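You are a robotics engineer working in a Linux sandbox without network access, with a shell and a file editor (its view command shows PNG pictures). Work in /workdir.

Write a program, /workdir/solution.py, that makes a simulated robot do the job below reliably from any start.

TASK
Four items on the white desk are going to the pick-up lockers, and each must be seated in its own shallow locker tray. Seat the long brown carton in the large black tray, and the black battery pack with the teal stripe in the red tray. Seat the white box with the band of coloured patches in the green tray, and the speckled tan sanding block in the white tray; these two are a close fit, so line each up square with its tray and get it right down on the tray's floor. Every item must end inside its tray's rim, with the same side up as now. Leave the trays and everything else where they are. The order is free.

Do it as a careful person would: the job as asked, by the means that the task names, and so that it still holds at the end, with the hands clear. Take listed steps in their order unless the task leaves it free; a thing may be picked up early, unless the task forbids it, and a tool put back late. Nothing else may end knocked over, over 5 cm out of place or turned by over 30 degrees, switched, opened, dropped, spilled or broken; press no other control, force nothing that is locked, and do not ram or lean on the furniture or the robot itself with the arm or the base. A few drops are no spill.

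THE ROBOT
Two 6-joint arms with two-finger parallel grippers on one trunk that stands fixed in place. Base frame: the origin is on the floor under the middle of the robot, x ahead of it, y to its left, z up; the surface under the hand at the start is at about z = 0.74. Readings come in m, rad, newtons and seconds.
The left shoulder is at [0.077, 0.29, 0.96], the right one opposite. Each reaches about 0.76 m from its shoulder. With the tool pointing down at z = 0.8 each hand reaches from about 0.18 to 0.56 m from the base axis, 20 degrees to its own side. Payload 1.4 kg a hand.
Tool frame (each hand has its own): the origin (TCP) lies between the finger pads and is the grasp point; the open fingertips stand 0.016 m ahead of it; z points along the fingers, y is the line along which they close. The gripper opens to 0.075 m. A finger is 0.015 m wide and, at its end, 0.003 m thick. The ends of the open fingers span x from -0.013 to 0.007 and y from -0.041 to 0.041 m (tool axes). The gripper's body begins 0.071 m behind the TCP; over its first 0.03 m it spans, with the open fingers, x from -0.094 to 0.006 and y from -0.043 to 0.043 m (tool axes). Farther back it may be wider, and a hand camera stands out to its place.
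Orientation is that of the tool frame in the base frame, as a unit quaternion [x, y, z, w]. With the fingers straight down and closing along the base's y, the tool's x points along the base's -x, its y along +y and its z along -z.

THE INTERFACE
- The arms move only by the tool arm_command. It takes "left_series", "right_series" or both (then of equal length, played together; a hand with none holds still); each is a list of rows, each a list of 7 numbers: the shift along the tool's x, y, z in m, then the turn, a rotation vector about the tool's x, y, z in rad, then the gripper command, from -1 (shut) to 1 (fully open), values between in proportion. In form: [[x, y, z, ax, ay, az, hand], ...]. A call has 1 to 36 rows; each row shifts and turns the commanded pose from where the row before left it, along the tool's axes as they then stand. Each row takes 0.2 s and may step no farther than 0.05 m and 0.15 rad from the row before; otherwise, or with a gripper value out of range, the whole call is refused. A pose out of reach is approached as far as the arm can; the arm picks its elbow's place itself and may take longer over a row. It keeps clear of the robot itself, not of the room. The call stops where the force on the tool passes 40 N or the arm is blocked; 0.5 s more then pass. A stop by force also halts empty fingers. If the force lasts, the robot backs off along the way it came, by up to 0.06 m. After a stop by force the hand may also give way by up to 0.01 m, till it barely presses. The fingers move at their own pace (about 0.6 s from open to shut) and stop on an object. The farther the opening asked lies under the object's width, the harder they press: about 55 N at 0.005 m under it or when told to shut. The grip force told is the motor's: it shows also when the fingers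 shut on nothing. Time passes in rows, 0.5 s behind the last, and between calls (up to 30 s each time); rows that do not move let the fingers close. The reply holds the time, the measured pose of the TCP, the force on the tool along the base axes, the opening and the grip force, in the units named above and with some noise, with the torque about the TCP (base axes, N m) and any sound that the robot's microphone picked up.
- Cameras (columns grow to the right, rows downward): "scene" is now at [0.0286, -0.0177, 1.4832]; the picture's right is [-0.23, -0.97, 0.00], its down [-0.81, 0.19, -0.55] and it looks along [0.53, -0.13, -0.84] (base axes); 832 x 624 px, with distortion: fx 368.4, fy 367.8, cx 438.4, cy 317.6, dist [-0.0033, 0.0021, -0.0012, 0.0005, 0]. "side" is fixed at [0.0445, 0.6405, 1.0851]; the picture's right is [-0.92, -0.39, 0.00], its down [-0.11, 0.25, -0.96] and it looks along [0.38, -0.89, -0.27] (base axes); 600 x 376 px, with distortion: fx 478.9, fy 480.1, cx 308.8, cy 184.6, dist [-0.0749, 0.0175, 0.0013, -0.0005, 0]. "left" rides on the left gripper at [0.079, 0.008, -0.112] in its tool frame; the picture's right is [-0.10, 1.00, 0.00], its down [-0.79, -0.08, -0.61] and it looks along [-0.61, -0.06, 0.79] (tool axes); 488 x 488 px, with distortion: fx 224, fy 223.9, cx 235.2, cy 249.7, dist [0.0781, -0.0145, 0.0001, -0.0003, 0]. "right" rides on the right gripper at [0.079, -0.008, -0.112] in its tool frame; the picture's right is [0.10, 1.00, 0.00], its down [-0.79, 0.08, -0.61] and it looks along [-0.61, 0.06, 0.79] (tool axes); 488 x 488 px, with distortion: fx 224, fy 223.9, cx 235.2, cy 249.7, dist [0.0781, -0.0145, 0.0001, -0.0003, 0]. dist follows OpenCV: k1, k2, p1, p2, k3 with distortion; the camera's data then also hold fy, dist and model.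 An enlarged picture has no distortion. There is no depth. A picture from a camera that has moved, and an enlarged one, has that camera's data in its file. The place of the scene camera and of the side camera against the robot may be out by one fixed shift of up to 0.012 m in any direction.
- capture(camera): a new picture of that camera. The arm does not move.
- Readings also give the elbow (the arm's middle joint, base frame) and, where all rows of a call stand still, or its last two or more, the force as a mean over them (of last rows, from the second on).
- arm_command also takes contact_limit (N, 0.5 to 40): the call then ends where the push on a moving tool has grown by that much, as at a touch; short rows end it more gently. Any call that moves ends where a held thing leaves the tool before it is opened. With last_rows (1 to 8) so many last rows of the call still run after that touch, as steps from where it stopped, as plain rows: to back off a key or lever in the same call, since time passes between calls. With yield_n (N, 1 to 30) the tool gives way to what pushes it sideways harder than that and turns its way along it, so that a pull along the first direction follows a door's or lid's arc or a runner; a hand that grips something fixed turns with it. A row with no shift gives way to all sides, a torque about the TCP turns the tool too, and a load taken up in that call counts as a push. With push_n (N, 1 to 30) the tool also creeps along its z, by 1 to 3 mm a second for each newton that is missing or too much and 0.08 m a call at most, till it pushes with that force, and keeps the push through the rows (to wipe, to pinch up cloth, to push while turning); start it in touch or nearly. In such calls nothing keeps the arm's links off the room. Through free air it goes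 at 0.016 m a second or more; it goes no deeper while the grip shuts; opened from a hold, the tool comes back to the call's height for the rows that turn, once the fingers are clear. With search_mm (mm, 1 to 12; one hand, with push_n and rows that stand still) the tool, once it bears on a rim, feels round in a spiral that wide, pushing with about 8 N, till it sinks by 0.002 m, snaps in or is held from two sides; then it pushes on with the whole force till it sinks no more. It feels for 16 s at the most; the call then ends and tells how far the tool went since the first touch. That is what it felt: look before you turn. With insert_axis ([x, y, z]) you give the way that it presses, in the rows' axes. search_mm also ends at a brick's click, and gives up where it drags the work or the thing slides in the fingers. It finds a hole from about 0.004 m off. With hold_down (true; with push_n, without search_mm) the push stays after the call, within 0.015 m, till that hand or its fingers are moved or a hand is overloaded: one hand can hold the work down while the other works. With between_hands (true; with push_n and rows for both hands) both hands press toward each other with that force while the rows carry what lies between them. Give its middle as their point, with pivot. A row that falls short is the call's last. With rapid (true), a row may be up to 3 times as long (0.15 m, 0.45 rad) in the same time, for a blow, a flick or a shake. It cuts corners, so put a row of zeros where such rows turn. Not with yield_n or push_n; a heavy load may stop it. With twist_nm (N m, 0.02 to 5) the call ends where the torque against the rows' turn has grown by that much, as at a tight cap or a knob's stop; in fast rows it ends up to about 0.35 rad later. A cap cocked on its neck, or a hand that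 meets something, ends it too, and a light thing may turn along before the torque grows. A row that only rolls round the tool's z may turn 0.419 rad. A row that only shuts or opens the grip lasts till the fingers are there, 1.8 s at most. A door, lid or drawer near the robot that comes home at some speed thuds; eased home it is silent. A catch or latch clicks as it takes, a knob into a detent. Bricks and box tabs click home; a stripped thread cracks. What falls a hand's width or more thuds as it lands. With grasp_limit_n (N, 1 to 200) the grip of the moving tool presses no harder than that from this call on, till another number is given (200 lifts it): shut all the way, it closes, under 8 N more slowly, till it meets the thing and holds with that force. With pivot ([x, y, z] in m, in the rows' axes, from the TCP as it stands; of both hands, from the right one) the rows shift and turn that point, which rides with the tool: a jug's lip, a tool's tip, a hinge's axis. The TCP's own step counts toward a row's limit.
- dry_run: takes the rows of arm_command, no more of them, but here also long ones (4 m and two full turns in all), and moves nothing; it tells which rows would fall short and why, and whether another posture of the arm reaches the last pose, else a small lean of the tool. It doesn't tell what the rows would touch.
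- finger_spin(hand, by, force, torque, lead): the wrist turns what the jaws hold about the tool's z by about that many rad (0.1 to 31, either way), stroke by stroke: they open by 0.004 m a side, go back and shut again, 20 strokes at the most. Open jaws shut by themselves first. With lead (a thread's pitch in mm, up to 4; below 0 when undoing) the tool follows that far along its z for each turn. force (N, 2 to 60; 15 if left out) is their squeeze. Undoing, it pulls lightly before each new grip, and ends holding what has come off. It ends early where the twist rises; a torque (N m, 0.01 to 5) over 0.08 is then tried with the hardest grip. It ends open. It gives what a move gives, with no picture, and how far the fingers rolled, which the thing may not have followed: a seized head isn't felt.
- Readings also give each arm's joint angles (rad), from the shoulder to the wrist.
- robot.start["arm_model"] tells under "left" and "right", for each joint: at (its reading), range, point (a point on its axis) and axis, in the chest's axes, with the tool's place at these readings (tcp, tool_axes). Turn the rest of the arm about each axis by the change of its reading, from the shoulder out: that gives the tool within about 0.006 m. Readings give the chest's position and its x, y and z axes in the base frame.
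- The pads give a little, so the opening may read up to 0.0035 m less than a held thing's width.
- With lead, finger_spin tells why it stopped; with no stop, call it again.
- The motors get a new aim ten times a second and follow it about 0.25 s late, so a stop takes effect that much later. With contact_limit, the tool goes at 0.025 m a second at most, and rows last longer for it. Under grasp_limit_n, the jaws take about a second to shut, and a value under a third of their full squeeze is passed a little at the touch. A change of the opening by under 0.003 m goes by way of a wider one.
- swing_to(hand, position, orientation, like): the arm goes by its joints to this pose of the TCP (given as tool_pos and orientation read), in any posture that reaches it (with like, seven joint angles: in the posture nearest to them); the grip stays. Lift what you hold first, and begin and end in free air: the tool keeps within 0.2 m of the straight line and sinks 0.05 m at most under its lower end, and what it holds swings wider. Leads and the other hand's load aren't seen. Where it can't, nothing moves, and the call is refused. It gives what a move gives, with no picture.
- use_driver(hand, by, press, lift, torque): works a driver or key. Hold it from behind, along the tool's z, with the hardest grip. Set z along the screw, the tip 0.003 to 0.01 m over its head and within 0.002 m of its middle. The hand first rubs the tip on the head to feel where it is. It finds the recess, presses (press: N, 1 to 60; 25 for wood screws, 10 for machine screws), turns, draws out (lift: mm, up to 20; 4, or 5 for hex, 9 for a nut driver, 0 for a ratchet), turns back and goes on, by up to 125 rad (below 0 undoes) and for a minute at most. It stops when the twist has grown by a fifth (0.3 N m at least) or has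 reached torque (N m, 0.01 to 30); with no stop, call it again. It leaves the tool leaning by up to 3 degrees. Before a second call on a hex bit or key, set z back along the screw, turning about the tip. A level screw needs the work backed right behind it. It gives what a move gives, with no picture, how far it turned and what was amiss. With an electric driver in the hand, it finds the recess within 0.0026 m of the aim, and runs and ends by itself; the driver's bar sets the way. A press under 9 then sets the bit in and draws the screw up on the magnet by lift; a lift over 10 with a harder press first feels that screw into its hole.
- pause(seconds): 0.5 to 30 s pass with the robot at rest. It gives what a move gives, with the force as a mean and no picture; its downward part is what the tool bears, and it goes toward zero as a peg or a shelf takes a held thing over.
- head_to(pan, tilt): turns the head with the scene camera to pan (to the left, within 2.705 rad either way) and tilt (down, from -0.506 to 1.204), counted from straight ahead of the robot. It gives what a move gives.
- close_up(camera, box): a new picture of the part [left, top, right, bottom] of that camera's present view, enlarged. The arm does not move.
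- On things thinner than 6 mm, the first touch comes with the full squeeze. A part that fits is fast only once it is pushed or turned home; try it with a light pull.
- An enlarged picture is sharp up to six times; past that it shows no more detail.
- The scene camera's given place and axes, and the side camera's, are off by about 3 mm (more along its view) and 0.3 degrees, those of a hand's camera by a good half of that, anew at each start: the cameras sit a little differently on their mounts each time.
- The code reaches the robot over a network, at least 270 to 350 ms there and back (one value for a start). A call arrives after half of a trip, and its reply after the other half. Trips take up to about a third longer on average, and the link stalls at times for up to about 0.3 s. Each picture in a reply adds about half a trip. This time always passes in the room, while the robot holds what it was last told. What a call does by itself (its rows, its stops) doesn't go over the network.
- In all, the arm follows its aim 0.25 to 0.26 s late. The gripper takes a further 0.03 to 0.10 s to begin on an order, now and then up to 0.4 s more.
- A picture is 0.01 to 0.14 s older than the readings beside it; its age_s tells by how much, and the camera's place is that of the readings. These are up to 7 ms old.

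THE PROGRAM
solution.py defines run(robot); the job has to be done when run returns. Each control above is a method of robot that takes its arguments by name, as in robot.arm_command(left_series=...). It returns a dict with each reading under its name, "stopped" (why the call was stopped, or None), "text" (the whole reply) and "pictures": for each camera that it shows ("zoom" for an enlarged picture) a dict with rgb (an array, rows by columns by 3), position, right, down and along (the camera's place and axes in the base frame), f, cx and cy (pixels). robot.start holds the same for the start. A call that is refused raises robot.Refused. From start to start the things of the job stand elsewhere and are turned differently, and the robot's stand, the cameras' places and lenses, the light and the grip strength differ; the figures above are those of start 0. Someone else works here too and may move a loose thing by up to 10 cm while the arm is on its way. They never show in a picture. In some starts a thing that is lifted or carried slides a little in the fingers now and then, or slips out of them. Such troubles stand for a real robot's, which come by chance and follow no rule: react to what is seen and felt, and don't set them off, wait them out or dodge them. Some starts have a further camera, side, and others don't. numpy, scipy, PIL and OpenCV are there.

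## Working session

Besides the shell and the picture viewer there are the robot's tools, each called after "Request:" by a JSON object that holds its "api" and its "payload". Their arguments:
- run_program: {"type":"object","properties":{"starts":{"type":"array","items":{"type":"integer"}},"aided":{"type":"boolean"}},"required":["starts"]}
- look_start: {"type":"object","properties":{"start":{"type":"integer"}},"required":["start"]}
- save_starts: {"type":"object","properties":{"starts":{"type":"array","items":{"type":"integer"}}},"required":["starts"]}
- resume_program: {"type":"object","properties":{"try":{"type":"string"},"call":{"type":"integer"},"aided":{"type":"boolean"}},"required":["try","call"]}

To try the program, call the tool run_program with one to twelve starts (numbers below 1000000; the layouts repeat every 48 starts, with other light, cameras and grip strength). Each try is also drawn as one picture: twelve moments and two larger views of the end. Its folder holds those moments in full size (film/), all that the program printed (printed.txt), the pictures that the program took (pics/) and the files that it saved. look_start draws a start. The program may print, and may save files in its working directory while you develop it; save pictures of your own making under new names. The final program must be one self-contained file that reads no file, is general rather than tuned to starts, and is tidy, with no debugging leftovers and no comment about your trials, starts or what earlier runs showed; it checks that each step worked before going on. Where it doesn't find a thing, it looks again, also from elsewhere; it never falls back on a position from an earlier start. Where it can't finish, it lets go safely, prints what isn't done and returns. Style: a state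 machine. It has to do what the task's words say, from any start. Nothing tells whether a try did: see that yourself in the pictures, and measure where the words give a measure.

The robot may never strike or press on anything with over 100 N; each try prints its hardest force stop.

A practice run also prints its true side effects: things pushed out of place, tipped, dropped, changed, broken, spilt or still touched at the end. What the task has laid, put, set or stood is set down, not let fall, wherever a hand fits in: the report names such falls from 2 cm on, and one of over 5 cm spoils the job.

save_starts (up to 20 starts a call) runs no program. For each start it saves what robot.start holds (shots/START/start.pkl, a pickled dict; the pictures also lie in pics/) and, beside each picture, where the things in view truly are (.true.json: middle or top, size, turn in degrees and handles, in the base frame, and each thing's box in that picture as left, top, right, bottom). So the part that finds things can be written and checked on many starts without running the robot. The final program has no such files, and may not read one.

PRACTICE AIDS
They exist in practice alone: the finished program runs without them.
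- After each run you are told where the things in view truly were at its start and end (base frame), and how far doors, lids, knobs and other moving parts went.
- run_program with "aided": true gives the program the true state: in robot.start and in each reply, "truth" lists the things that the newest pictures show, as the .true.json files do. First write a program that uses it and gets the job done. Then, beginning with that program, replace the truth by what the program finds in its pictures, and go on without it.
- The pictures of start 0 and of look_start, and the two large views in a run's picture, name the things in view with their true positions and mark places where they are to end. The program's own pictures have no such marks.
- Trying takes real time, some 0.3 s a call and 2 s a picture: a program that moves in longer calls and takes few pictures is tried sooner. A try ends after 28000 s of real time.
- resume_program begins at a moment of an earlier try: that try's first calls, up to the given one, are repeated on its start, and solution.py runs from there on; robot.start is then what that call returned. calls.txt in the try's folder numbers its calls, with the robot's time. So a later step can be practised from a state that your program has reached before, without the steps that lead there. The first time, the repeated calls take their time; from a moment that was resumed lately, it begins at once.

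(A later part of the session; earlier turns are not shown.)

View /workdir/runs/011_start16/film.png

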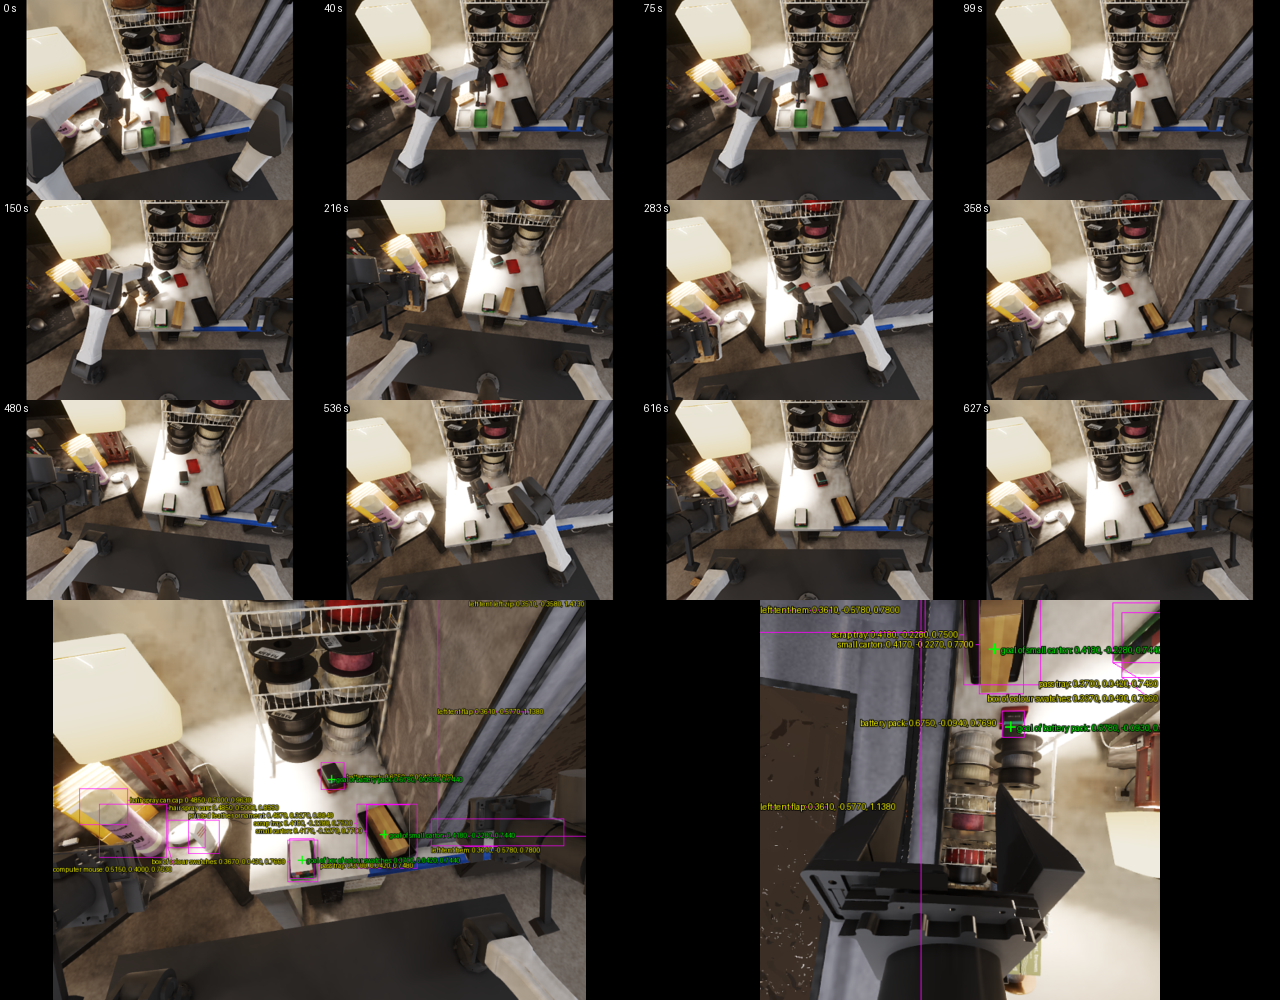

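```bash
cd /workdir && cat src/a_head.py src/d_hand.py src/e_arm.py
```

```text
"""Seat four items in their locker trays.

The head camera maps the desk.  A hand camera, matched against that map, tells where the hand
and the item in it truly are, and the arm is steered by it.  A state machine moves one item at
a time and ends only when a last survey shows every item seated.
"""
import itertools
from collections import Counter
from dataclasses import dataclass

import cv2
import numpy as np
from scipy.spatial.transform import Rotation

DESK_Z = 0.74
TRAY_WALL = 0.003
TRAY_FLOOR = 0.004
UP = np.array([0.0, 0.0, 1.0])


@dataclass(frozen=True)
class Shape:
    """Length, width and height of a thing, the radii of its upright, upper and lower edges, how far its
    colour tells it from its surroundings (0 to 1), and the heights of lines that run round its sides."""
    size: tuple
    corner: float
    upper: float
    lower: float
    distinct: float
    hollow: bool = False
    lines: tuple = ()


SHAPES = {
    "carton": Shape((0.160, 0.058, 0.052), 0.0007, 0.0007, 0.0005, 0.4),
    "battery": Shape((0.080, 0.056, 0.050), 0.006, 0.0055, 0.0055, 0.15, lines=(0.0345, 0.0435)),
    "white box": Shape((0.100, 0.060, 0.045), 0.0012, 0.0012, 0.0012, 0.0),
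    "sanding block": Shape((0.110, 0.062, 0.030), 0.0025, 0.0025, 0.0025, 0.2),
    "black tray": Shape((0.200, 0.110, 0.020), 0.008, 0.0014, 0.005, 0.5, True),
    "red tray": Shape((0.120, 0.080, 0.016), 0.008, 0.0014, 0.005, 0.5, True),
    "green tray": Shape((0.120, 0.080, 0.016), 0.008, 0.0014, 0.005, 0.5, True),
    "white tray": Shape((0.120, 0.080, 0.016), 0.008, 0.0007, 0.0035, 0.0, True),
}
TRAY_OF = {"carton": "black tray", "white box": "green tray",
           "sanding block": "white tray", "battery": "red tray"}
CLOSE_FITS = ("white box", "sanding block")
SQUEEZE = {"carton": 20, "white box": 28, "sanding block": 40, "battery": 45}    # newtons


# ---------------------------------------------------------------- poses (4 x 4 matrices)

def rot(vector):
    return Rotation.from_rotvec(vector).as_matrix()


def rotvec(matrix):
    return Rotation.from_matrix(matrix).as_rotvec()


def pose(position=(0, 0, 0), axes=None):
    result = np.eye(4)
    result[:3, 3] = position
    if axes is not None:
        result[:3, :3] = axes
    return result


def turned(roll=0.0, pitch=0.0, yaw=0.0):
    """A turn given in degrees: pitch about y, then roll about x, then yaw about z."""
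    return pose(axes=Rotation.from_euler("yxz", (pitch, roll, yaw), degrees=True).as_matrix())


def flat_pose(x, y, yaw, z=DESK_Z):
    return pose((x, y, z), rot(UP * yaw))


def inverse(frame):
    axes = frame[:3, :3].T
    return pose(-axes @ frame[:3, 3], axes)


def apply(frame, points):
    return np.asarray(points) @ frame[:3, :3].T + frame[:3, 3]


def apply_each(frames, points):
    return points @ np.swapaxes(frames[..., :3, :3], -1, -2) + frames[..., None, :3, 3]


def shifted(frame, shift):
    return pose(frame[:3, 3] + shift, frame[:3, :3])


def nudged(frame, step):
    """The frame shifted by step[:3] and turned about its origin by step[3:], in the outer axes."""
    return pose(frame[:3, 3] + step[:3], rot(step[3:]) @ frame[:3, :3])


def offset(frame, origin):
    """The step that nudges origin onto frame."""
    return np.r_[frame[:3, 3] - origin[:3, 3], rotvec(frame[:3, :3] @ origin[:3, :3].T)]


def gap(frame, other):
    """The distance and the angle between two frames."""
    return np.linalg.norm(offset(frame, other).reshape(2, 3), axis=1)


def between(start, end, shift, turn):
    """Poses from start (left out) to end, in steps no longer than given."""
    count = max(1, int(np.ceil(max(gap(start, end) / (shift, turn)))))
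    return [nudged(start, offset(end, start) * k / count) for k in range(1, count + 1)]


def yaw_of(frame):
    return np.arctan2(frame[1, 0], frame[0, 0])


def fold(angle):
    """The angle between two unsigned directions, from -90 to 90 degrees."""
    return (angle + np.pi / 2) % np.pi - np.pi / 2


def spread(shift, turn_degrees):
    """Standard deviations of a pose: three of its place and three of its turn."""
    return np.r_[np.broadcast_to(shift, 3), np.radians(np.broadcast_to(turn_degrees, 3))]


def unit(vectors):
    return vectors / np.maximum(np.linalg.norm(vectors, axis=-1, keepdims=True), 1e-12)


def corners_of(name, frame):
    """A thing's eight corners; those of its underside come first."""
    corners = np.array([(x, y, z) for z in (0, 1) for x in (-0.5, 0.5) for y in (-0.5, 0.5)])
    return apply(frame, corners * SHAPES[name].size)


def without(things, *names):
    return {name: frame for name, frame in things.items() if name not in names}



# ---------------------------------------------------------------- the gripper's shape (tool axes)

FULL_OPENING = 0.075
FINGER_FRONT = 0.007
# Cuts across a finger: their z, the x of the slanted back edge, and the finger's thickness.
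FINGER_SECTIONS = ((0.016, -0.010, 0.003), (0.006, -0.021, 0.005), (-0.008, -0.036, 0.010),
                   (-0.024, -0.053, 0.020), (-0.036, -0.066, 0.032), (-0.066, -0.094, 0.034))


def finger_outline(opening, side):
    return np.array([[(x, side * (opening / 2 + y), z) for x in (back, FINGER_FRONT) for y in (0, thickness)]
                     for z, back, thickness in FINGER_SECTIONS])


def hand_spheres(opening):
    """Rows of x, y, z and radius that outline the fingers, the gripper's body and its camera."""
    fingers = np.vstack([finger_outline(opening, side).reshape(-1, 3) for side in (-1, 1)])
    body = [(x, y, -0.09, 0.02) for x in (-0.076, -0.044, -0.012) for y in (-0.028, 0, 0.028)]
    rest = [(-0.044, 0, -0.13, 0.038), (-0.044, 0, -0.166, 0.04), (0.04, 0, -0.125, 0.01), (0.088, 0, -0.123, 0.02)]
    return np.vstack([np.c_[fingers, np.zeros(len(fingers))], body, rest])


def hide(view, hulls):
    """Marks the part of a hand camera's view that some convex parts of the gripper cover."""
    mask, margin = np.zeros_like(view.hidden), 2 * int(view.focal * 0.02) + 1
    for hull in hulls:
        fill_hull(mask, view.project(hull, view.mount))
    view.hidden |= cv2.dilate(mask, np.ones((margin, margin), np.uint8))


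def hide_palm(view):
    hide(view, [list(itertools.product((-0.094, 0.014), (-0.055, 0.055), (-0.062, -0.10)))])


def hide_fingers(view, opening):
    outlines = [finger_outline(opening, side) for side in (-1, 1)]
    hide(view, [np.vstack(pair) for sections in outlines for pair in zip(sections, sections[1:])])


# ---------------------------------------------------------------- the arms

class Kinematics:
    """One arm in closed form.  Joint values here are: swing, shoulder pitch from upright, elbow bend,
    wrist pitch, wrist side angle and tool roll."""
    SHOULDER_OUT = 0.02
    UPPER_ARM = 0.264
    FOREARM = np.hypot(0.245, 0.06)
    FOREARM_RISE = np.arctan2(0.06, 0.245)
    WRIST = 0.074
    WRIST_IN_TOOL = np.array([-0.044, 0.0, -0.1664])
    LOW = np.array([-1.6, -1.50, FOREARM_RISE + 0.1, -1.53, -1.5, -2.05])
    HIGH = np.array([1.6, 2.03, 3.0, 1.53, 1.5, 2.05])

    def __init__(self, base):
        self.base = np.asarray(base, float)

    def solve(self, tools):
        """Joint values for tool poses, and by how much each pose lies within the stretched arm's reach."""
        x, z = tools[..., :3, 0], tools[..., :3, 2]
        wrist = tools[..., :3, 3] + tools[..., :3, :3] @ self.WRIST_IN_TOOL - self.base
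        swing = np.arctan2(wrist[..., 1], wrist[..., 0])
        outward = np.stack([np.cos(swing), np.sin(swing), 0 * swing], axis=-1)
        sideways = np.cross(UP, outward)
        pitch = np.arctan2(-z[..., 2], np.sum(z * outward, axis=-1))
        side = np.arcsin(np.clip(np.sum(z * sideways, axis=-1), -1, 1))
        under = -np.sin(pitch)[..., None] * outward - np.cos(pitch)[..., None] * UP
        roll = np.arctan2(np.sum(np.cross(under, x) * z, axis=-1), np.sum(under * x, axis=-1))
        out = np.hypot(wrist[..., 0], wrist[..., 1]) - self.SHOULDER_OUT - self.WRIST * np.cos(pitch)
        up = wrist[..., 2] + self.WRIST * np.sin(pitch)
        cosine = (out ** 2 + up ** 2 - self.UPPER_ARM ** 2 - self.FOREARM ** 2) / (2 * self.UPPER_ARM * self.FOREARM)
        bend = np.arccos(np.clip(cosine, -1, 1))
        shoulder = np.arctan2(out, up) - np.arctan2(self.FOREARM * np.sin(bend),
                                                    self.UPPER_ARM + self.FOREARM * np.cos(bend))
        elbow = bend + self.FOREARM_RISE
        joints = np.stack([swing, shoulder, elbow, pitch - shoulder - elbow + np.pi / 2, side, roll], axis=-1)
        return joints, self.UPPER_ARM + self.FOREARM - np.hypot(out, up)

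    def play(self, joints):
        """The angle between the joints and the nearest end of their ranges; the straight elbow doesn't count."""
        return np.minimum(np.delete(joints - self.LOW, 2, axis=-1).min(axis=-1), (self.HIGH - joints).min(axis=-1))

    def links(self, joints):
        """The places of the elbow and of the wrist's pitch joint."""
        swing, shoulder, elbow = np.moveaxis(joints[..., :3, None], -2, 0)
        outward = np.concatenate([np.cos(swing), np.sin(swing), 0 * swing], axis=-1)
        forearm = shoulder + elbow - self.FOREARM_RISE
        elbow_at = (self.base + outward * (self.SHOULDER_OUT + self.UPPER_ARM * np.sin(shoulder))
                    + UP * self.UPPER_ARM * np.cos(shoulder))
        return elbow_at, elbow_at + self.FOREARM * (outward * np.sin(forearm) + UP * np.cos(forearm))

    def tool(self, joints):
        wrist = rot(UP * joints[0]) @ rot([0, joints[1:4].sum() - np.pi / 2, 0])
        axes = wrist @ rot(UP * joints[4]) @ rot([0, np.pi / 2, 0]) @ rot(UP * joints[5])
        return pose(self.links(joints)[1] + wrist[:, 0] * self.WRIST - axes @ self.WRIST_IN_TOOL, axes)


class Halted(Exception):
    """A move ended early."""


class Arm:
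    """Steers one arm by its true pose, which is its reading plus the error last seen by its camera."""
    PARKED = np.array([0.0, -0.9, 2.12, 1.13, 0.0, 0.0])
    FRICTION = np.radians([0.19, 0.68, 0.34, 0.28, 0.2, 0.21])    # how far each moving joint trails its aim
    MOST_SAG = 0.1
    CLOSE_UP = [44, 0, 444, 340]

    def __init__(self, robot, side):
        self.robot, self.side, self.reply = robot, side, robot.start
        points = np.array(robot.start["arm_model"][side]["point"]) + robot.start["chest position"]
        self.kinematics = Kinematics((*points[0, :2], points[1, 2]))
        self.mount = inverse(self.reading) @ View(robot.start["pictures"][side]).camera
        self.command, self.grip = self.reading, 1.0
        self.error, self.sag = np.zeros(6), np.zeros(6)
        self.last_seen = None    # the reading at which the camera last found the tool's true pose
        self.located = self.parked = self.settled = False

    @property
    def reading(self):
        axes = Rotation.from_quat(self.reply[self.side + "_orientation"]).as_matrix()
        return pose(self.reply[self.side + "_tool_pos"], axes)

    @property
    def tool(self):
        return nudged(self.reading, self.error)

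    @property
    def opening(self):
        return self.reply[self.side + "_grip_width"]

    def as_read(self, tools):
        """What the readings would be with the tool truly at these poses."""
        readings = np.array(tools)
        readings[..., :3, 3] -= self.error[:3]
        readings[..., :3, :3] = rot(-self.error[3:]) @ readings[..., :3, :3]
        return readings

    def solve(self, tools):
        """Joint values that bring the tool truly to these poses, and the reach to spare."""
        return self.kinematics.solve(self.as_read(tools))

    def drawn_in(self, tools):
        """The poses, moved toward the shoulder where they lie out of reach."""
        tools = np.array(tools)
        for _ in range(4):
            excess = np.maximum(0.0035 - self.solve(tools)[1], 0)
            tools[..., :3, 3] += unit((self.kinematics.base - tools[..., :3, 3]) * (1, 1, 0)) * excess[..., None]
        return tools

    def joint_path(self, *stations):
        """Poses on straight lines through the given joint values."""
        return [nudged(self.kinematics.tool(joints), self.error) for start, end in zip(stations, stations[1:])
                for joints in np.linspace(start, end, 2 + int(np.abs(end - start).max() / 0.08))[1:]]

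    def send(self, commands, **options):
        stations = [self.command]
        for command in commands:
            stations += between(stations[-1], command, 0.045, 0.14)
        self.settled = False
        for first in range(0, len(stations) - 1, 36):
            batch = stations[first:first + 37]
            rows = [[*offset(inverse(start) @ end, pose()).tolist(), self.grip] for start, end in zip(batch, batch[1:])]
            self.reply = self.robot.arm_command(**{self.side + "_series": rows}, **options)
            self.command = batch[-1]
            fell_short = any("out of reach" in key for key in self.reply)
            if self.reply["stopped"] or (fell_short and gap(self.command, self.reading)[0] > 0.05):
                self.command = self.reading
                raise Halted(self.reply["stopped"] or "out of reach")

    def follow(self, path, **options):
        """Moves along true poses.  Each soft joint is aimed ahead by its sag and by its friction."""
        self.settle()
        here = self.kinematics.solve(self.reading)[0]
        lag = self.kinematics.solve(self.command)[0] - here
        self.sag = self.sag.clip(lag - self.FRICTION, lag + self.FRICTION).clip(-self.MOST_SAG, self.MOST_SAG)
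        lead, commands = lag - self.sag, []
        for joints in self.solve(path)[0]:
            lead = np.clip(lead + self.FRICTION * (joints - here) / 0.003, -self.FRICTION, self.FRICTION)
            commands.append(self.kinematics.tool(np.clip(joints + self.sag + lead, Kinematics.LOW, Kinematics.HIGH)))
            here = joints
        self.parked = False
        self.send(commands, **options)

    def move_to(self, tool, step=0.015, **options):
        self.settle()
        self.follow(between(self.tool, self.drawn_in(tool), step, 4 * step), **options)

    def rise(self, height):
        self.settle()
        self.steer(shifted(self.tool, UP * height), 0.008, 0.01, 2)

    def relax(self):
        """Aims the motors at where the tool is, so that it neither presses nor bears its load."""
        self.settle()
        self.send([self.reading])
        self.sag = np.zeros(6)

    def settle(self):
        """Waits until the arm stands still."""
        for _ in range(8):
            if self.settled:
                return
            before = self.reading
            self.reply = self.robot.pause(seconds=0.5)
            self.settled = np.all(gap(before, self.reading) < (0.0005, 0.004))

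    def steer(self, tool, tolerance, step=0.006, rounds=3, **options):
        """Moves to a pose, and corrects by the readings until it is within the tolerance."""
        tool = self.drawn_in(tool)
        for _ in range(rounds):
            self.settle()
            if np.all(gap(tool, self.tool) < (tolerance, 8 * tolerance)):
                return
            self.move_to(tool, step, **options)

    def set_opening(self, opening, **options):
        self.grip = float(np.clip(2 * opening / FULL_OPENING - 1, -1, 1))
        self.send([self.command], **options)
        self.settle()

    def park(self):
        """Folds the arm straight back toward its shoulder, then swings it out of the head camera's view."""
        if not self.parked:
            self.settle()
            joints = self.solve(self.tool)[0]
            self.follow(self.joint_path(joints, np.r_[joints[0], self.PARKED[1:]], self.PARKED))
            self.parked = True
            self.settle()
            if gap(self.command, self.reading)[0] > 0.008:
                self.command = self.reading

    def picture(self):
        """A view from the hand's camera, placed by the true pose of the tool."""
        self.settle()
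        self.reply = {**self.reply, **self.robot.close_up(camera=self.side, box=self.CLOSE_UP)}
        view = View(self.reply["pictures"]["zoom"], self.mount)
        view.camera = self.tool @ self.mount
        hide_palm(view)
        return view
```

```bash
cd /workdir && cat src/f_desk.py src/g_plan.py
```

```text
# ---------------------------------------------------------------- the map of the desk

@dataclass
class Obstacle:
    """A box about the middle of its underside; a hollow one has only the walls of a tray."""
    frame: np.ndarray
    size: tuple
    hollow: bool = False

    def distance(self, points):
        half = np.array(self.size) / 2
        beyond = np.abs(apply(inverse(self.frame), points) - UP * half[2]) - half
        across = np.linalg.norm(np.maximum(beyond[..., :2], 0), axis=-1) + np.minimum(beyond[..., :2].max(axis=-1), 0)
        if self.hollow:
            across = np.maximum(across, -across - TRAY_WALL)
        return (np.hypot(np.maximum(across, 0), np.maximum(beyond[..., 2], 0))
                + np.minimum(np.maximum(across, beyond[..., 2]), 0))


def obstacle(name, frame):
    return Obstacle(frame, SHAPES[name].size, SHAPES[name].hollow)


def underside(name):
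    """Points spread over an item's underside."""
    length, width, _ = SHAPES[name].size
    along = np.linspace(-length / 2, length / 2, 2 + int(length / 0.015))
    return np.array(list(itertools.product(along, np.linspace(-width / 2, width / 2, 5), [0.0])))


def room_in_tray(name, local):
    """How far an item's underside, posed in its tray's frame, stays inside the rim."""
    inner = np.array(SHAPES[TRAY_OF[name]].size[:2]) / 2 - TRAY_WALL
    return np.min(inner - np.abs(corners_of(name, local)[:4, :2]))


class Desk:
    """Where the desk and the things on it are, as the cameras last showed."""
    WORK_AREA = np.array([0.49, 0.5])
    # Furniture round the work area, from the desk's near left corner: ranges of x and y, and height.
    FURNITURE = {"tent": ((0.06, 0.8), (-1.1, -0.505), 1.0), "spools": ((0.5, 0.8), (-0.505, 0.0), 0.4),
                 "left rack foot": ((0.435, 0.8), (-0.075, -0.055), 0.015),
                 "right rack foot": ((0.435, 0.8), (-0.505, -0.485), 0.015),
                 "side table": ((0.0, 0.8), (0.09, 0.8), 0.15), "lamp": ((0.1, 0.8), (0.23, 0.8), 0.6)}
    SEARCH_ORDER = ("green tray", "red tray", "black tray", "carton", "battery",
                    "sanding block", "white tray", "white box")
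    LOOK_ALIKE = {"battery": "black tray", "sanding block": "carton", "white box": "white tray"}
    LEAST_SCORE = {**dict.fromkeys(SHAPES, 0.42), "black tray": 0.3}

    def __init__(self):
        self.corner = None
        self.things = {}

    def within(self, points, margin=0.0):
        inward = (points[..., :2] - self.corner) * (1, -1)
        return np.all((inward > margin) & (inward < self.WORK_AREA - margin), axis=-1)

    def obstacles(self, *leave_out):
        result = {name: obstacle(name, frame) for name, frame in without(self.things, *leave_out).items()}
        for name, (xs, ys, height) in self.FURNITURE.items():
            middle = self.corner + (np.mean(xs), np.mean(ys))
            result[name] = Obstacle(flat_pose(*middle, 0.0), (np.ptp(xs), np.ptp(ys), height))
        return result

    def trays_under(self, name, frame):
        if name not in TRAY_OF:
            return []
        points = apply(frame, underside(name)) * (1, 1, 0) + UP * (DESK_Z + TRAY_FLOOR)
        return [other for other, tray in self.things.items()
                if SHAPES[other].hollow and Obstacle(tray, SHAPES[other].size).distance(points).min() < -0.002]

    def freedom(self, name, shift, turn_degrees):
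        """The spread of a thing's pose.  Only an item on or in a tray may stand higher or askew."""
        if self.trays_under(name, self.things[name]):
            return spread(shift, turn_degrees)
        return level_spread(shift, turn_degrees)

    def is_seated(self, name):
        if name not in self.things or TRAY_OF[name] not in self.things:
            return False
        local = inverse(self.things[TRAY_OF[name]]) @ self.things[name]
        heights = corners_of(name, local)[:4, 2] - TRAY_FLOOR
        return room_in_tray(name, local) > -0.002 and heights.max() < 0.0065

    def search(self, view, names):
        """Finds the named things in a view of the desk; those that it doesn't show leave the map."""
        finder = OutlineFinder(view, self.within)
        carrier = view.camera @ inverse(view.mount)
        for name in (name for name in self.SEARCH_ORDER if name in names):
            taken, rival = view.hidden.copy(), self.LOOK_ALIKE.get(name)
            if rival in self.things:
                fill_hull(taken, view.project(corners_of(rival, self.things[rival])))
            others, close = without(self.things, name), level_spread(0.004, 2)
            frame, fit = max((settle_on_edges(view, carrier, name, candidate, close, others)
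                              for candidate in finder.candidates(name, 5, taken)), key=lambda found: found[1].score)
            if self.trays_under(name, frame):
                frame, fit = settle_on_edges(view, carrier, name, shifted(frame, UP * 0.008), spread(0.005, 5), others)
            if name in self.things:
                known, known_fit = settle_on_edges(view, carrier, name, self.things.pop(name), close, others)
                if known_fit.score > 0.85 * fit.score:
                    frame, fit = known, known_fit
            if fit.score > self.LEAST_SCORE[name]:
                self.things[name] = frame

    def locate_hand(self, view, expected, deviation, held):
        """The hand's pose in the map, the refined map, each thing's fit and the fit of all.
        held: the item in the hand, posed in the tool's axes."""
        things = without(self.things, *held)
        wide = spread(0.008, 2.5)
        starts = [(expected, deviation), (expected, wide)]
        starts += [(nudged(expected, spread(0.0, turn)), wide) for turn in ((0, 4, 0), (0, -4, 0), (4, 0, 0), (-4, 0, 0))]
        best = None
        for tool, reach in starts:
            for scale in (1.0, 0.4):
                occluders = {name: tool @ frame for name, frame in held.items()}
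                tool = seek_carrier(view, tool, reach * scale, things, occluders)
            hand = Guess(tool, 1.5 * np.maximum(reach, deviation), expected)
            guesses = {name: Guess(frame, self.freedom(name, 0.0015, 0.8)) for name, frame in things.items()}
            fit_edges(view, hand, guesses, occluders)
            refined = {name: guess.pose for name, guess in guesses.items()}
            fits = {name: match(view, hand.pose @ view.mount, name, frame, {**refined, **occluders})
                    for name, frame in refined.items()}
            quality = sum(fit.edges * fit.count for fit in fits.values()) / (5 + sum(fit.count for fit in fits.values()))
            if best is None or quality > best[3] + 0.03:
                best = hand.pose, refined, fits, quality
            if quality > 0.48:
                break
        return best


# ---------------------------------------------------------------- choosing grasps and paths

STRAIGHT_DOWN = pose(axes=np.diag([-1.0, 1.0, -1.0]))
END_FOR_END = turned(yaw=180)
HOVER = 0.075
STAND = Obstacle(pose((-0.1, 0, 0)), (0.516, 2.0, 0.855))    # the robot's own table, which it keeps clear of


def grasps_of(name):
    """Poses of the tool in an item's frame, and how poor each is.  The fingers close across the item,
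    lean along it, and keep their tips above the rim of the tray that it will stand in."""
    length, _, height = SHAPES[name].size
    tips = finger_outline(0.0, 1)[0]
    poses, costs = [], []
    for lean, along in itertools.product(range(-20, 56, 5), np.linspace(-0.38, 0.38, 9) * length):
        axes = turned(pitch=-lean) @ STRAIGHT_DOWN
        lowest = max(height - 0.019, 0.015 - apply(axes, tips)[:, 2].min())
        lever = along + 0.006 * np.sin(np.radians(lean))
        for z in {lowest, max(lowest, height - 0.011)}:
            poses.append(shifted(axes, (along, 0, z)))
            costs.append((lean / (35 if lean > 0 else 12)) ** 2 + (lever / 0.02) ** 2 + 100 * (z - lowest))
    return np.array(poses), np.array(costs)


def seats_of(name):
    """Poses of an item in its tray's frame from which it comes to lie on the floor, and how poor each is."""
    poses, costs = [], []
    yaws = (0,) if name in CLOSE_FITS else (0, -4, 4, -8, 8)
    for roll, pitch, yaw, shift in itertools.product((0, -7, 7, -14, 14), (0, -8, 8), yaws, (0, -9, 9)):
        local = shifted(turned(roll, pitch, yaw), (shift / 1000, 0, 0))
        local = shifted(local, UP * (TRAY_FLOOR - corners_of(name, local)[:, 2].min()))
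        cost = (roll / 6) ** 2 + (pitch / 5) ** 2 + (yaw / 4) ** 2 + (shift / 8) ** 2
        if cost == 0 or room_in_tray(name, local) > 0.0034:
            poses += [local, local @ END_FOR_END]
            costs += [cost, cost]
    return np.array(poses), np.array(costs)


def skews():
    """Turns by which the open fingers may be out of square with an item; closing them squares it."""
    angles = list(itertools.product((0, -7, 7, -14, 14), repeat=2))
    return (np.array([turned(roll, 0, yaw) for roll, yaw in angles]),
            np.array([(roll / 5.5) ** 2 + (yaw / 8) ** 2 for roll, yaw in angles]))


GRASPS = {name: grasps_of(name) for name in TRAY_OF}
SEATS = {name: seats_of(name) for name in TRAY_OF}
SKEWS = skews()


def clearances(arm, tools, opening, obstacles):
    """For each tool pose, the arm's distance from each obstacle (last axis), and from the desk or the stand."""
    spheres = hand_spheres(opening)
    elbow, wrist = arm.kinematics.links(arm.solve(tools)[0])
    forearm = np.stack([wrist + (elbow - wrist) * share for share in np.linspace(0, 1, 5)], axis=-2)
    points = np.concatenate([apply_each(tools, spheres[:, :3]), forearm + arm.error[:3]], axis=-2)
    radii = np.r_[spheres[:, 3], np.full(5, 0.04)]
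    distances = [(thing.distance(points) - radii).min(axis=-1) for thing in obstacles.values()]
    to_stand = STAND.distance(apply_each(arm.as_read(tools), spheres[-1:, :3]))[..., 0] - spheres[-1, 3]
    return np.stack(distances, axis=-1), np.minimum((points[..., 2] - radii).min(axis=-1) - DESK_Z, to_stand)


def best_options(arm, tools, costs, opening, obstacles, close_by=(), tried=8):
    """tools holds several poses (second axis) for each case (first axis).  Gives for each case the least
    cost, counting reach and clearance, and which pose has it.  close_by names obstacles that may be near."""
    joints, spare = arm.solve(tools)
    raised = tools.copy()
    raised[..., 2, 3] += HOVER
    play = np.minimum(arm.kinematics.play(joints), arm.kinematics.play(arm.solve(raised)[0]) + 0.05)
    costs = costs + 0.04 / np.maximum(spare, 1e-4) + 0.1 / np.maximum(play, 1e-3)
    costs[(spare < 0.003) | (play < 0.05)] = np.inf
    cases, options = np.broadcast_arrays(np.arange(len(costs))[:, None], np.argsort(costs, axis=1)[:, :tried])
    costs = costs[cases, options]
    possible = np.isfinite(costs)
    if possible.any():
        apart, above = clearances(arm, tools[cases[possible], options[possible]], opening, obstacles)
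        wanted = np.array([0.002 if name in close_by else 0.012 for name in obstacles])
        crowding = np.sum((wanted / np.maximum(apart, 1e-4)) ** 2, axis=1) + (0.005 / np.maximum(above, 1e-4)) ** 2
        costs[possible] += np.where(np.all(apart > wanted / 3, axis=1) & (above > 0.003), crowding, np.inf)
    best = costs.argmin(axis=1)
    return costs[cases[:, 0], best], options[cases[:, 0], best]


def path_is_free(arm, tools, opening, obstacles, margin):
    tools = np.array(tools)
    joints, spare = arm.solve(tools)
    if spare.min() < 0.001 or arm.kinematics.play(joints).min() < 0 or np.abs(np.diff(joints, axis=0)).max(initial=0) > 0.7:
        return False
    apart, above = clearances(arm, tools, opening, obstacles)
    return apart.min() > margin and above.min() > 0.002


def release_opening(name):
    return SHAPES[name].size[1] + 0.009


def with_clear_underside(name, frame, height):
    return shifted(frame, UP * max(0.0, DESK_Z + height - corners_of(name, frame)[:, 2].min()))


@dataclass
class Move:
    """One carry of an item.  hold and pick are tool poses in the item's frame: once it is gripped, and
    before the fingers close.  spot is where it is set down on the desk, or None for its tray."""
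    name: str
    arm: Arm
    pick: np.ndarray
    hold: np.ndarray
    spot: np.ndarray
    cost: float


class Planner:
    RELAY_COST = 6.0
    CARRY_HEIGHTS = (0.028, 0.033, 0.037, 0.051, 0.062, 0.069, 0.075, 0.09)
    DETOURS = (0.0, 0.04, -0.04, 0.08, -0.08, 0.13, -0.13)

    def __init__(self, desk, name):
        self.desk, self.name = desk, name
        self.holds, self.hold_costs = GRASPS[name]

    def picks(self, arm):
        """For each hold, the cost of picking the item up with it and the tool's pose in the item's frame."""
        centres, axes = np.tile(np.eye(4), (2, len(self.holds), 1, 1, 1))
        centres[:, 0, :3, 3], axes[:, 0, :3, :3] = self.holds[:, :3, 3], self.holds[:, :3, :3]
        options = centres @ SKEWS[0] @ axes
        options = np.concatenate([options, END_FOR_END @ options], axis=1)
        item = self.desk.things[self.name]
        obstacles = self.desk.obstacles(*self.desk.trays_under(self.name, item))
        costs, chosen = best_options(arm, item @ options, np.tile(SKEWS[1], 2), FULL_OPENING, obstacles, [self.name])
        costs, tools, approachable = costs + self.hold_costs, options[np.arange(len(options)), chosen], 0
        for k in np.argsort(costs)[:np.isfinite(costs).sum()]:
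            if self.approach(arm, item @ tools[k]) is None:
                costs[k] = np.inf
            elif (approachable := approachable + 1) == 20:
                break
        return costs, tools

    def seatings(self, arm, holds, flip=slice(None), tried=8):
        """For each hold, the cost of seating the item with it and the item's pose in the tray."""
        seats, costs = (part[flip] for part in SEATS[self.name])
        tray = TRAY_OF[self.name]
        items = self.desk.things[tray] @ seats
        costs, chosen = best_options(arm, items @ holds[:, None], costs, release_opening(self.name),
                                     self.desk.obstacles(self.name, tray), tried=tried)
        return costs, items[chosen]

    def free_spots(self):
        xs, ys = (np.arange(0.08, side - 0.06, 0.03) for side in Desk.WORK_AREA)
        spots = np.array([flat_pose(*(self.desk.corner + (x, -y)), yaw)
                          for x, y, yaw in itertools.product(xs, ys, np.radians(np.arange(0, 180, 15)))])
        points = apply_each(spots, underside(self.name) + UP * TRAY_FLOOR)
        free = self.desk.within(points, 0.015).all(axis=1)
        for thing in self.desk.obstacles(self.name).values():
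            free &= Obstacle(thing.frame, thing.size).distance(points).min(axis=1) > 0.018
        return spots[free]

    def at_spots(self, arm, spots, costs):
        """For each spot, the least cost of holding the item there, with the hold and the item's pose."""
        few = np.argsort(costs)[:30]
        items = np.repeat(np.stack([spots, spots @ END_FOR_END], axis=1), len(few), axis=1)
        few = np.tile(few, 2)
        totals, chosen = best_options(arm, items @ self.holds[few], costs[few], FULL_OPENING,
                                      self.desk.obstacles(self.name), tried=4)
        return totals, few[chosen], items[np.arange(len(spots)), chosen]

    def approach(self, arm, tool):
        """A free path from the parked arm to above a tool pose, or None."""
        hover = arm.drawn_in(shifted(tool, UP * HOVER))
        joints = arm.solve(hover)[0]
        path = arm.joint_path(Arm.PARKED, np.r_[joints[0], Arm.PARKED[1:]], joints)
        return path if path_is_free(arm, path, FULL_OPENING, self.desk.obstacles(), 0.01) else None

    def carry(self, arm, hold, start, goal):
        """The lowest free path of the tool that takes the item from above start to above goal, or None.
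        It goes round a tall thing rather than over it."""
        obstacles, sole = self.desk.obstacles(self.name), underside(self.name)
        turn = (yaw_of(goal) - yaw_of(start) + np.pi) % (2 * np.pi) - np.pi
        aside = unit(np.cross(UP, (goal - start)[:3, 3]))
        angles = [angle for angle in (turn, turn - np.copysign(2 * np.pi, turn)) if abs(angle) < 4.2]
        for height, detour, angle in itertools.product(self.CARRY_HEIGHTS, self.DETOURS, angles):
            first, last = (with_clear_underside(self.name, frame, height) for frame in (start, goal))
            middle = pose((first + last)[:3, 3] / 2 + aside * detour, rot(UP * angle / 2) @ first[:3, :3])
            items = np.array([first] + between(first, middle, 0.018, 0.08) + between(middle, last, 0.018, 0.08))
            tools = arm.drawn_in(items @ hold)
            points = apply_each(tools @ inverse(hold), sole)
            if (all(thing.distance(points).min() > 0.016 for thing in obstacles.values())
                    and self.desk.within(points.mean(axis=1), 0.03).all()
                    and path_is_free(arm, tools, SHAPES[self.name].size[1], obstacles, 0.006)):
                return list(tools)
        return None

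    def direct_moves(self, arm, picks, seatings):
        costs = picks[0] + seatings[0]
        return [(Move(self.name, arm, picks[1][k], self.holds[k], None, costs[k]), seatings[1][k])
                for k in np.argsort(costs)[:25]]

    def relay_moves(self, picks, seatings):
        """Moves to a free spot from which either arm can then seat the item."""
        spots = self.free_spots()
        if not len(spots):
            return []
        onward = np.min([self.at_spots(arm, spots, self.hold_costs + costs)[0] for arm, (costs, _) in seatings.items()], axis=0)
        onward += self.RELAY_COST + 8 * np.linalg.norm(spots[:, :3, 3] - self.desk.things[self.name][:3, 3], axis=1)
        moves = []
        for arm, (pick_costs, tools) in picks.items():
            costs, holds, items = self.at_spots(arm, spots, pick_costs)
            moves += [(Move(self.name, arm, tools[holds[k]], self.holds[holds[k]], items[k], costs[k] + onward[k]), items[k])
                      for k in np.argsort(costs + onward)[:25]]
        return moves

    def best_move(self, pickers, arms, relay=True):
        """The best move with free paths by which one of the pickers brings the item on, or None."""
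        picks = {arm: self.picks(arm) for arm in pickers}
        seatings = {arm: self.seatings(arm, self.holds) for arm in arms}
        best = self.first_free([move for arm in pickers for move in self.direct_moves(arm, picks[arm], seatings[arm])])
        if best is None or (relay and best.cost > self.RELAY_COST + 3):
            other = self.first_free(self.relay_moves(picks, seatings))
            if other is not None and (best is None or other.cost < best.cost):
                best = other
        return best

    def first_free(self, moves):
        for move, goal in sorted(moves, key=lambda entry: entry[0].cost):
            tool = self.desk.things[self.name] @ move.pick
            if (np.isfinite(move.cost) and self.approach(move.arm, tool)
                    and self.carry(move.arm, move.hold, tool @ inverse(move.hold), goal)):
                return move
        return None
```

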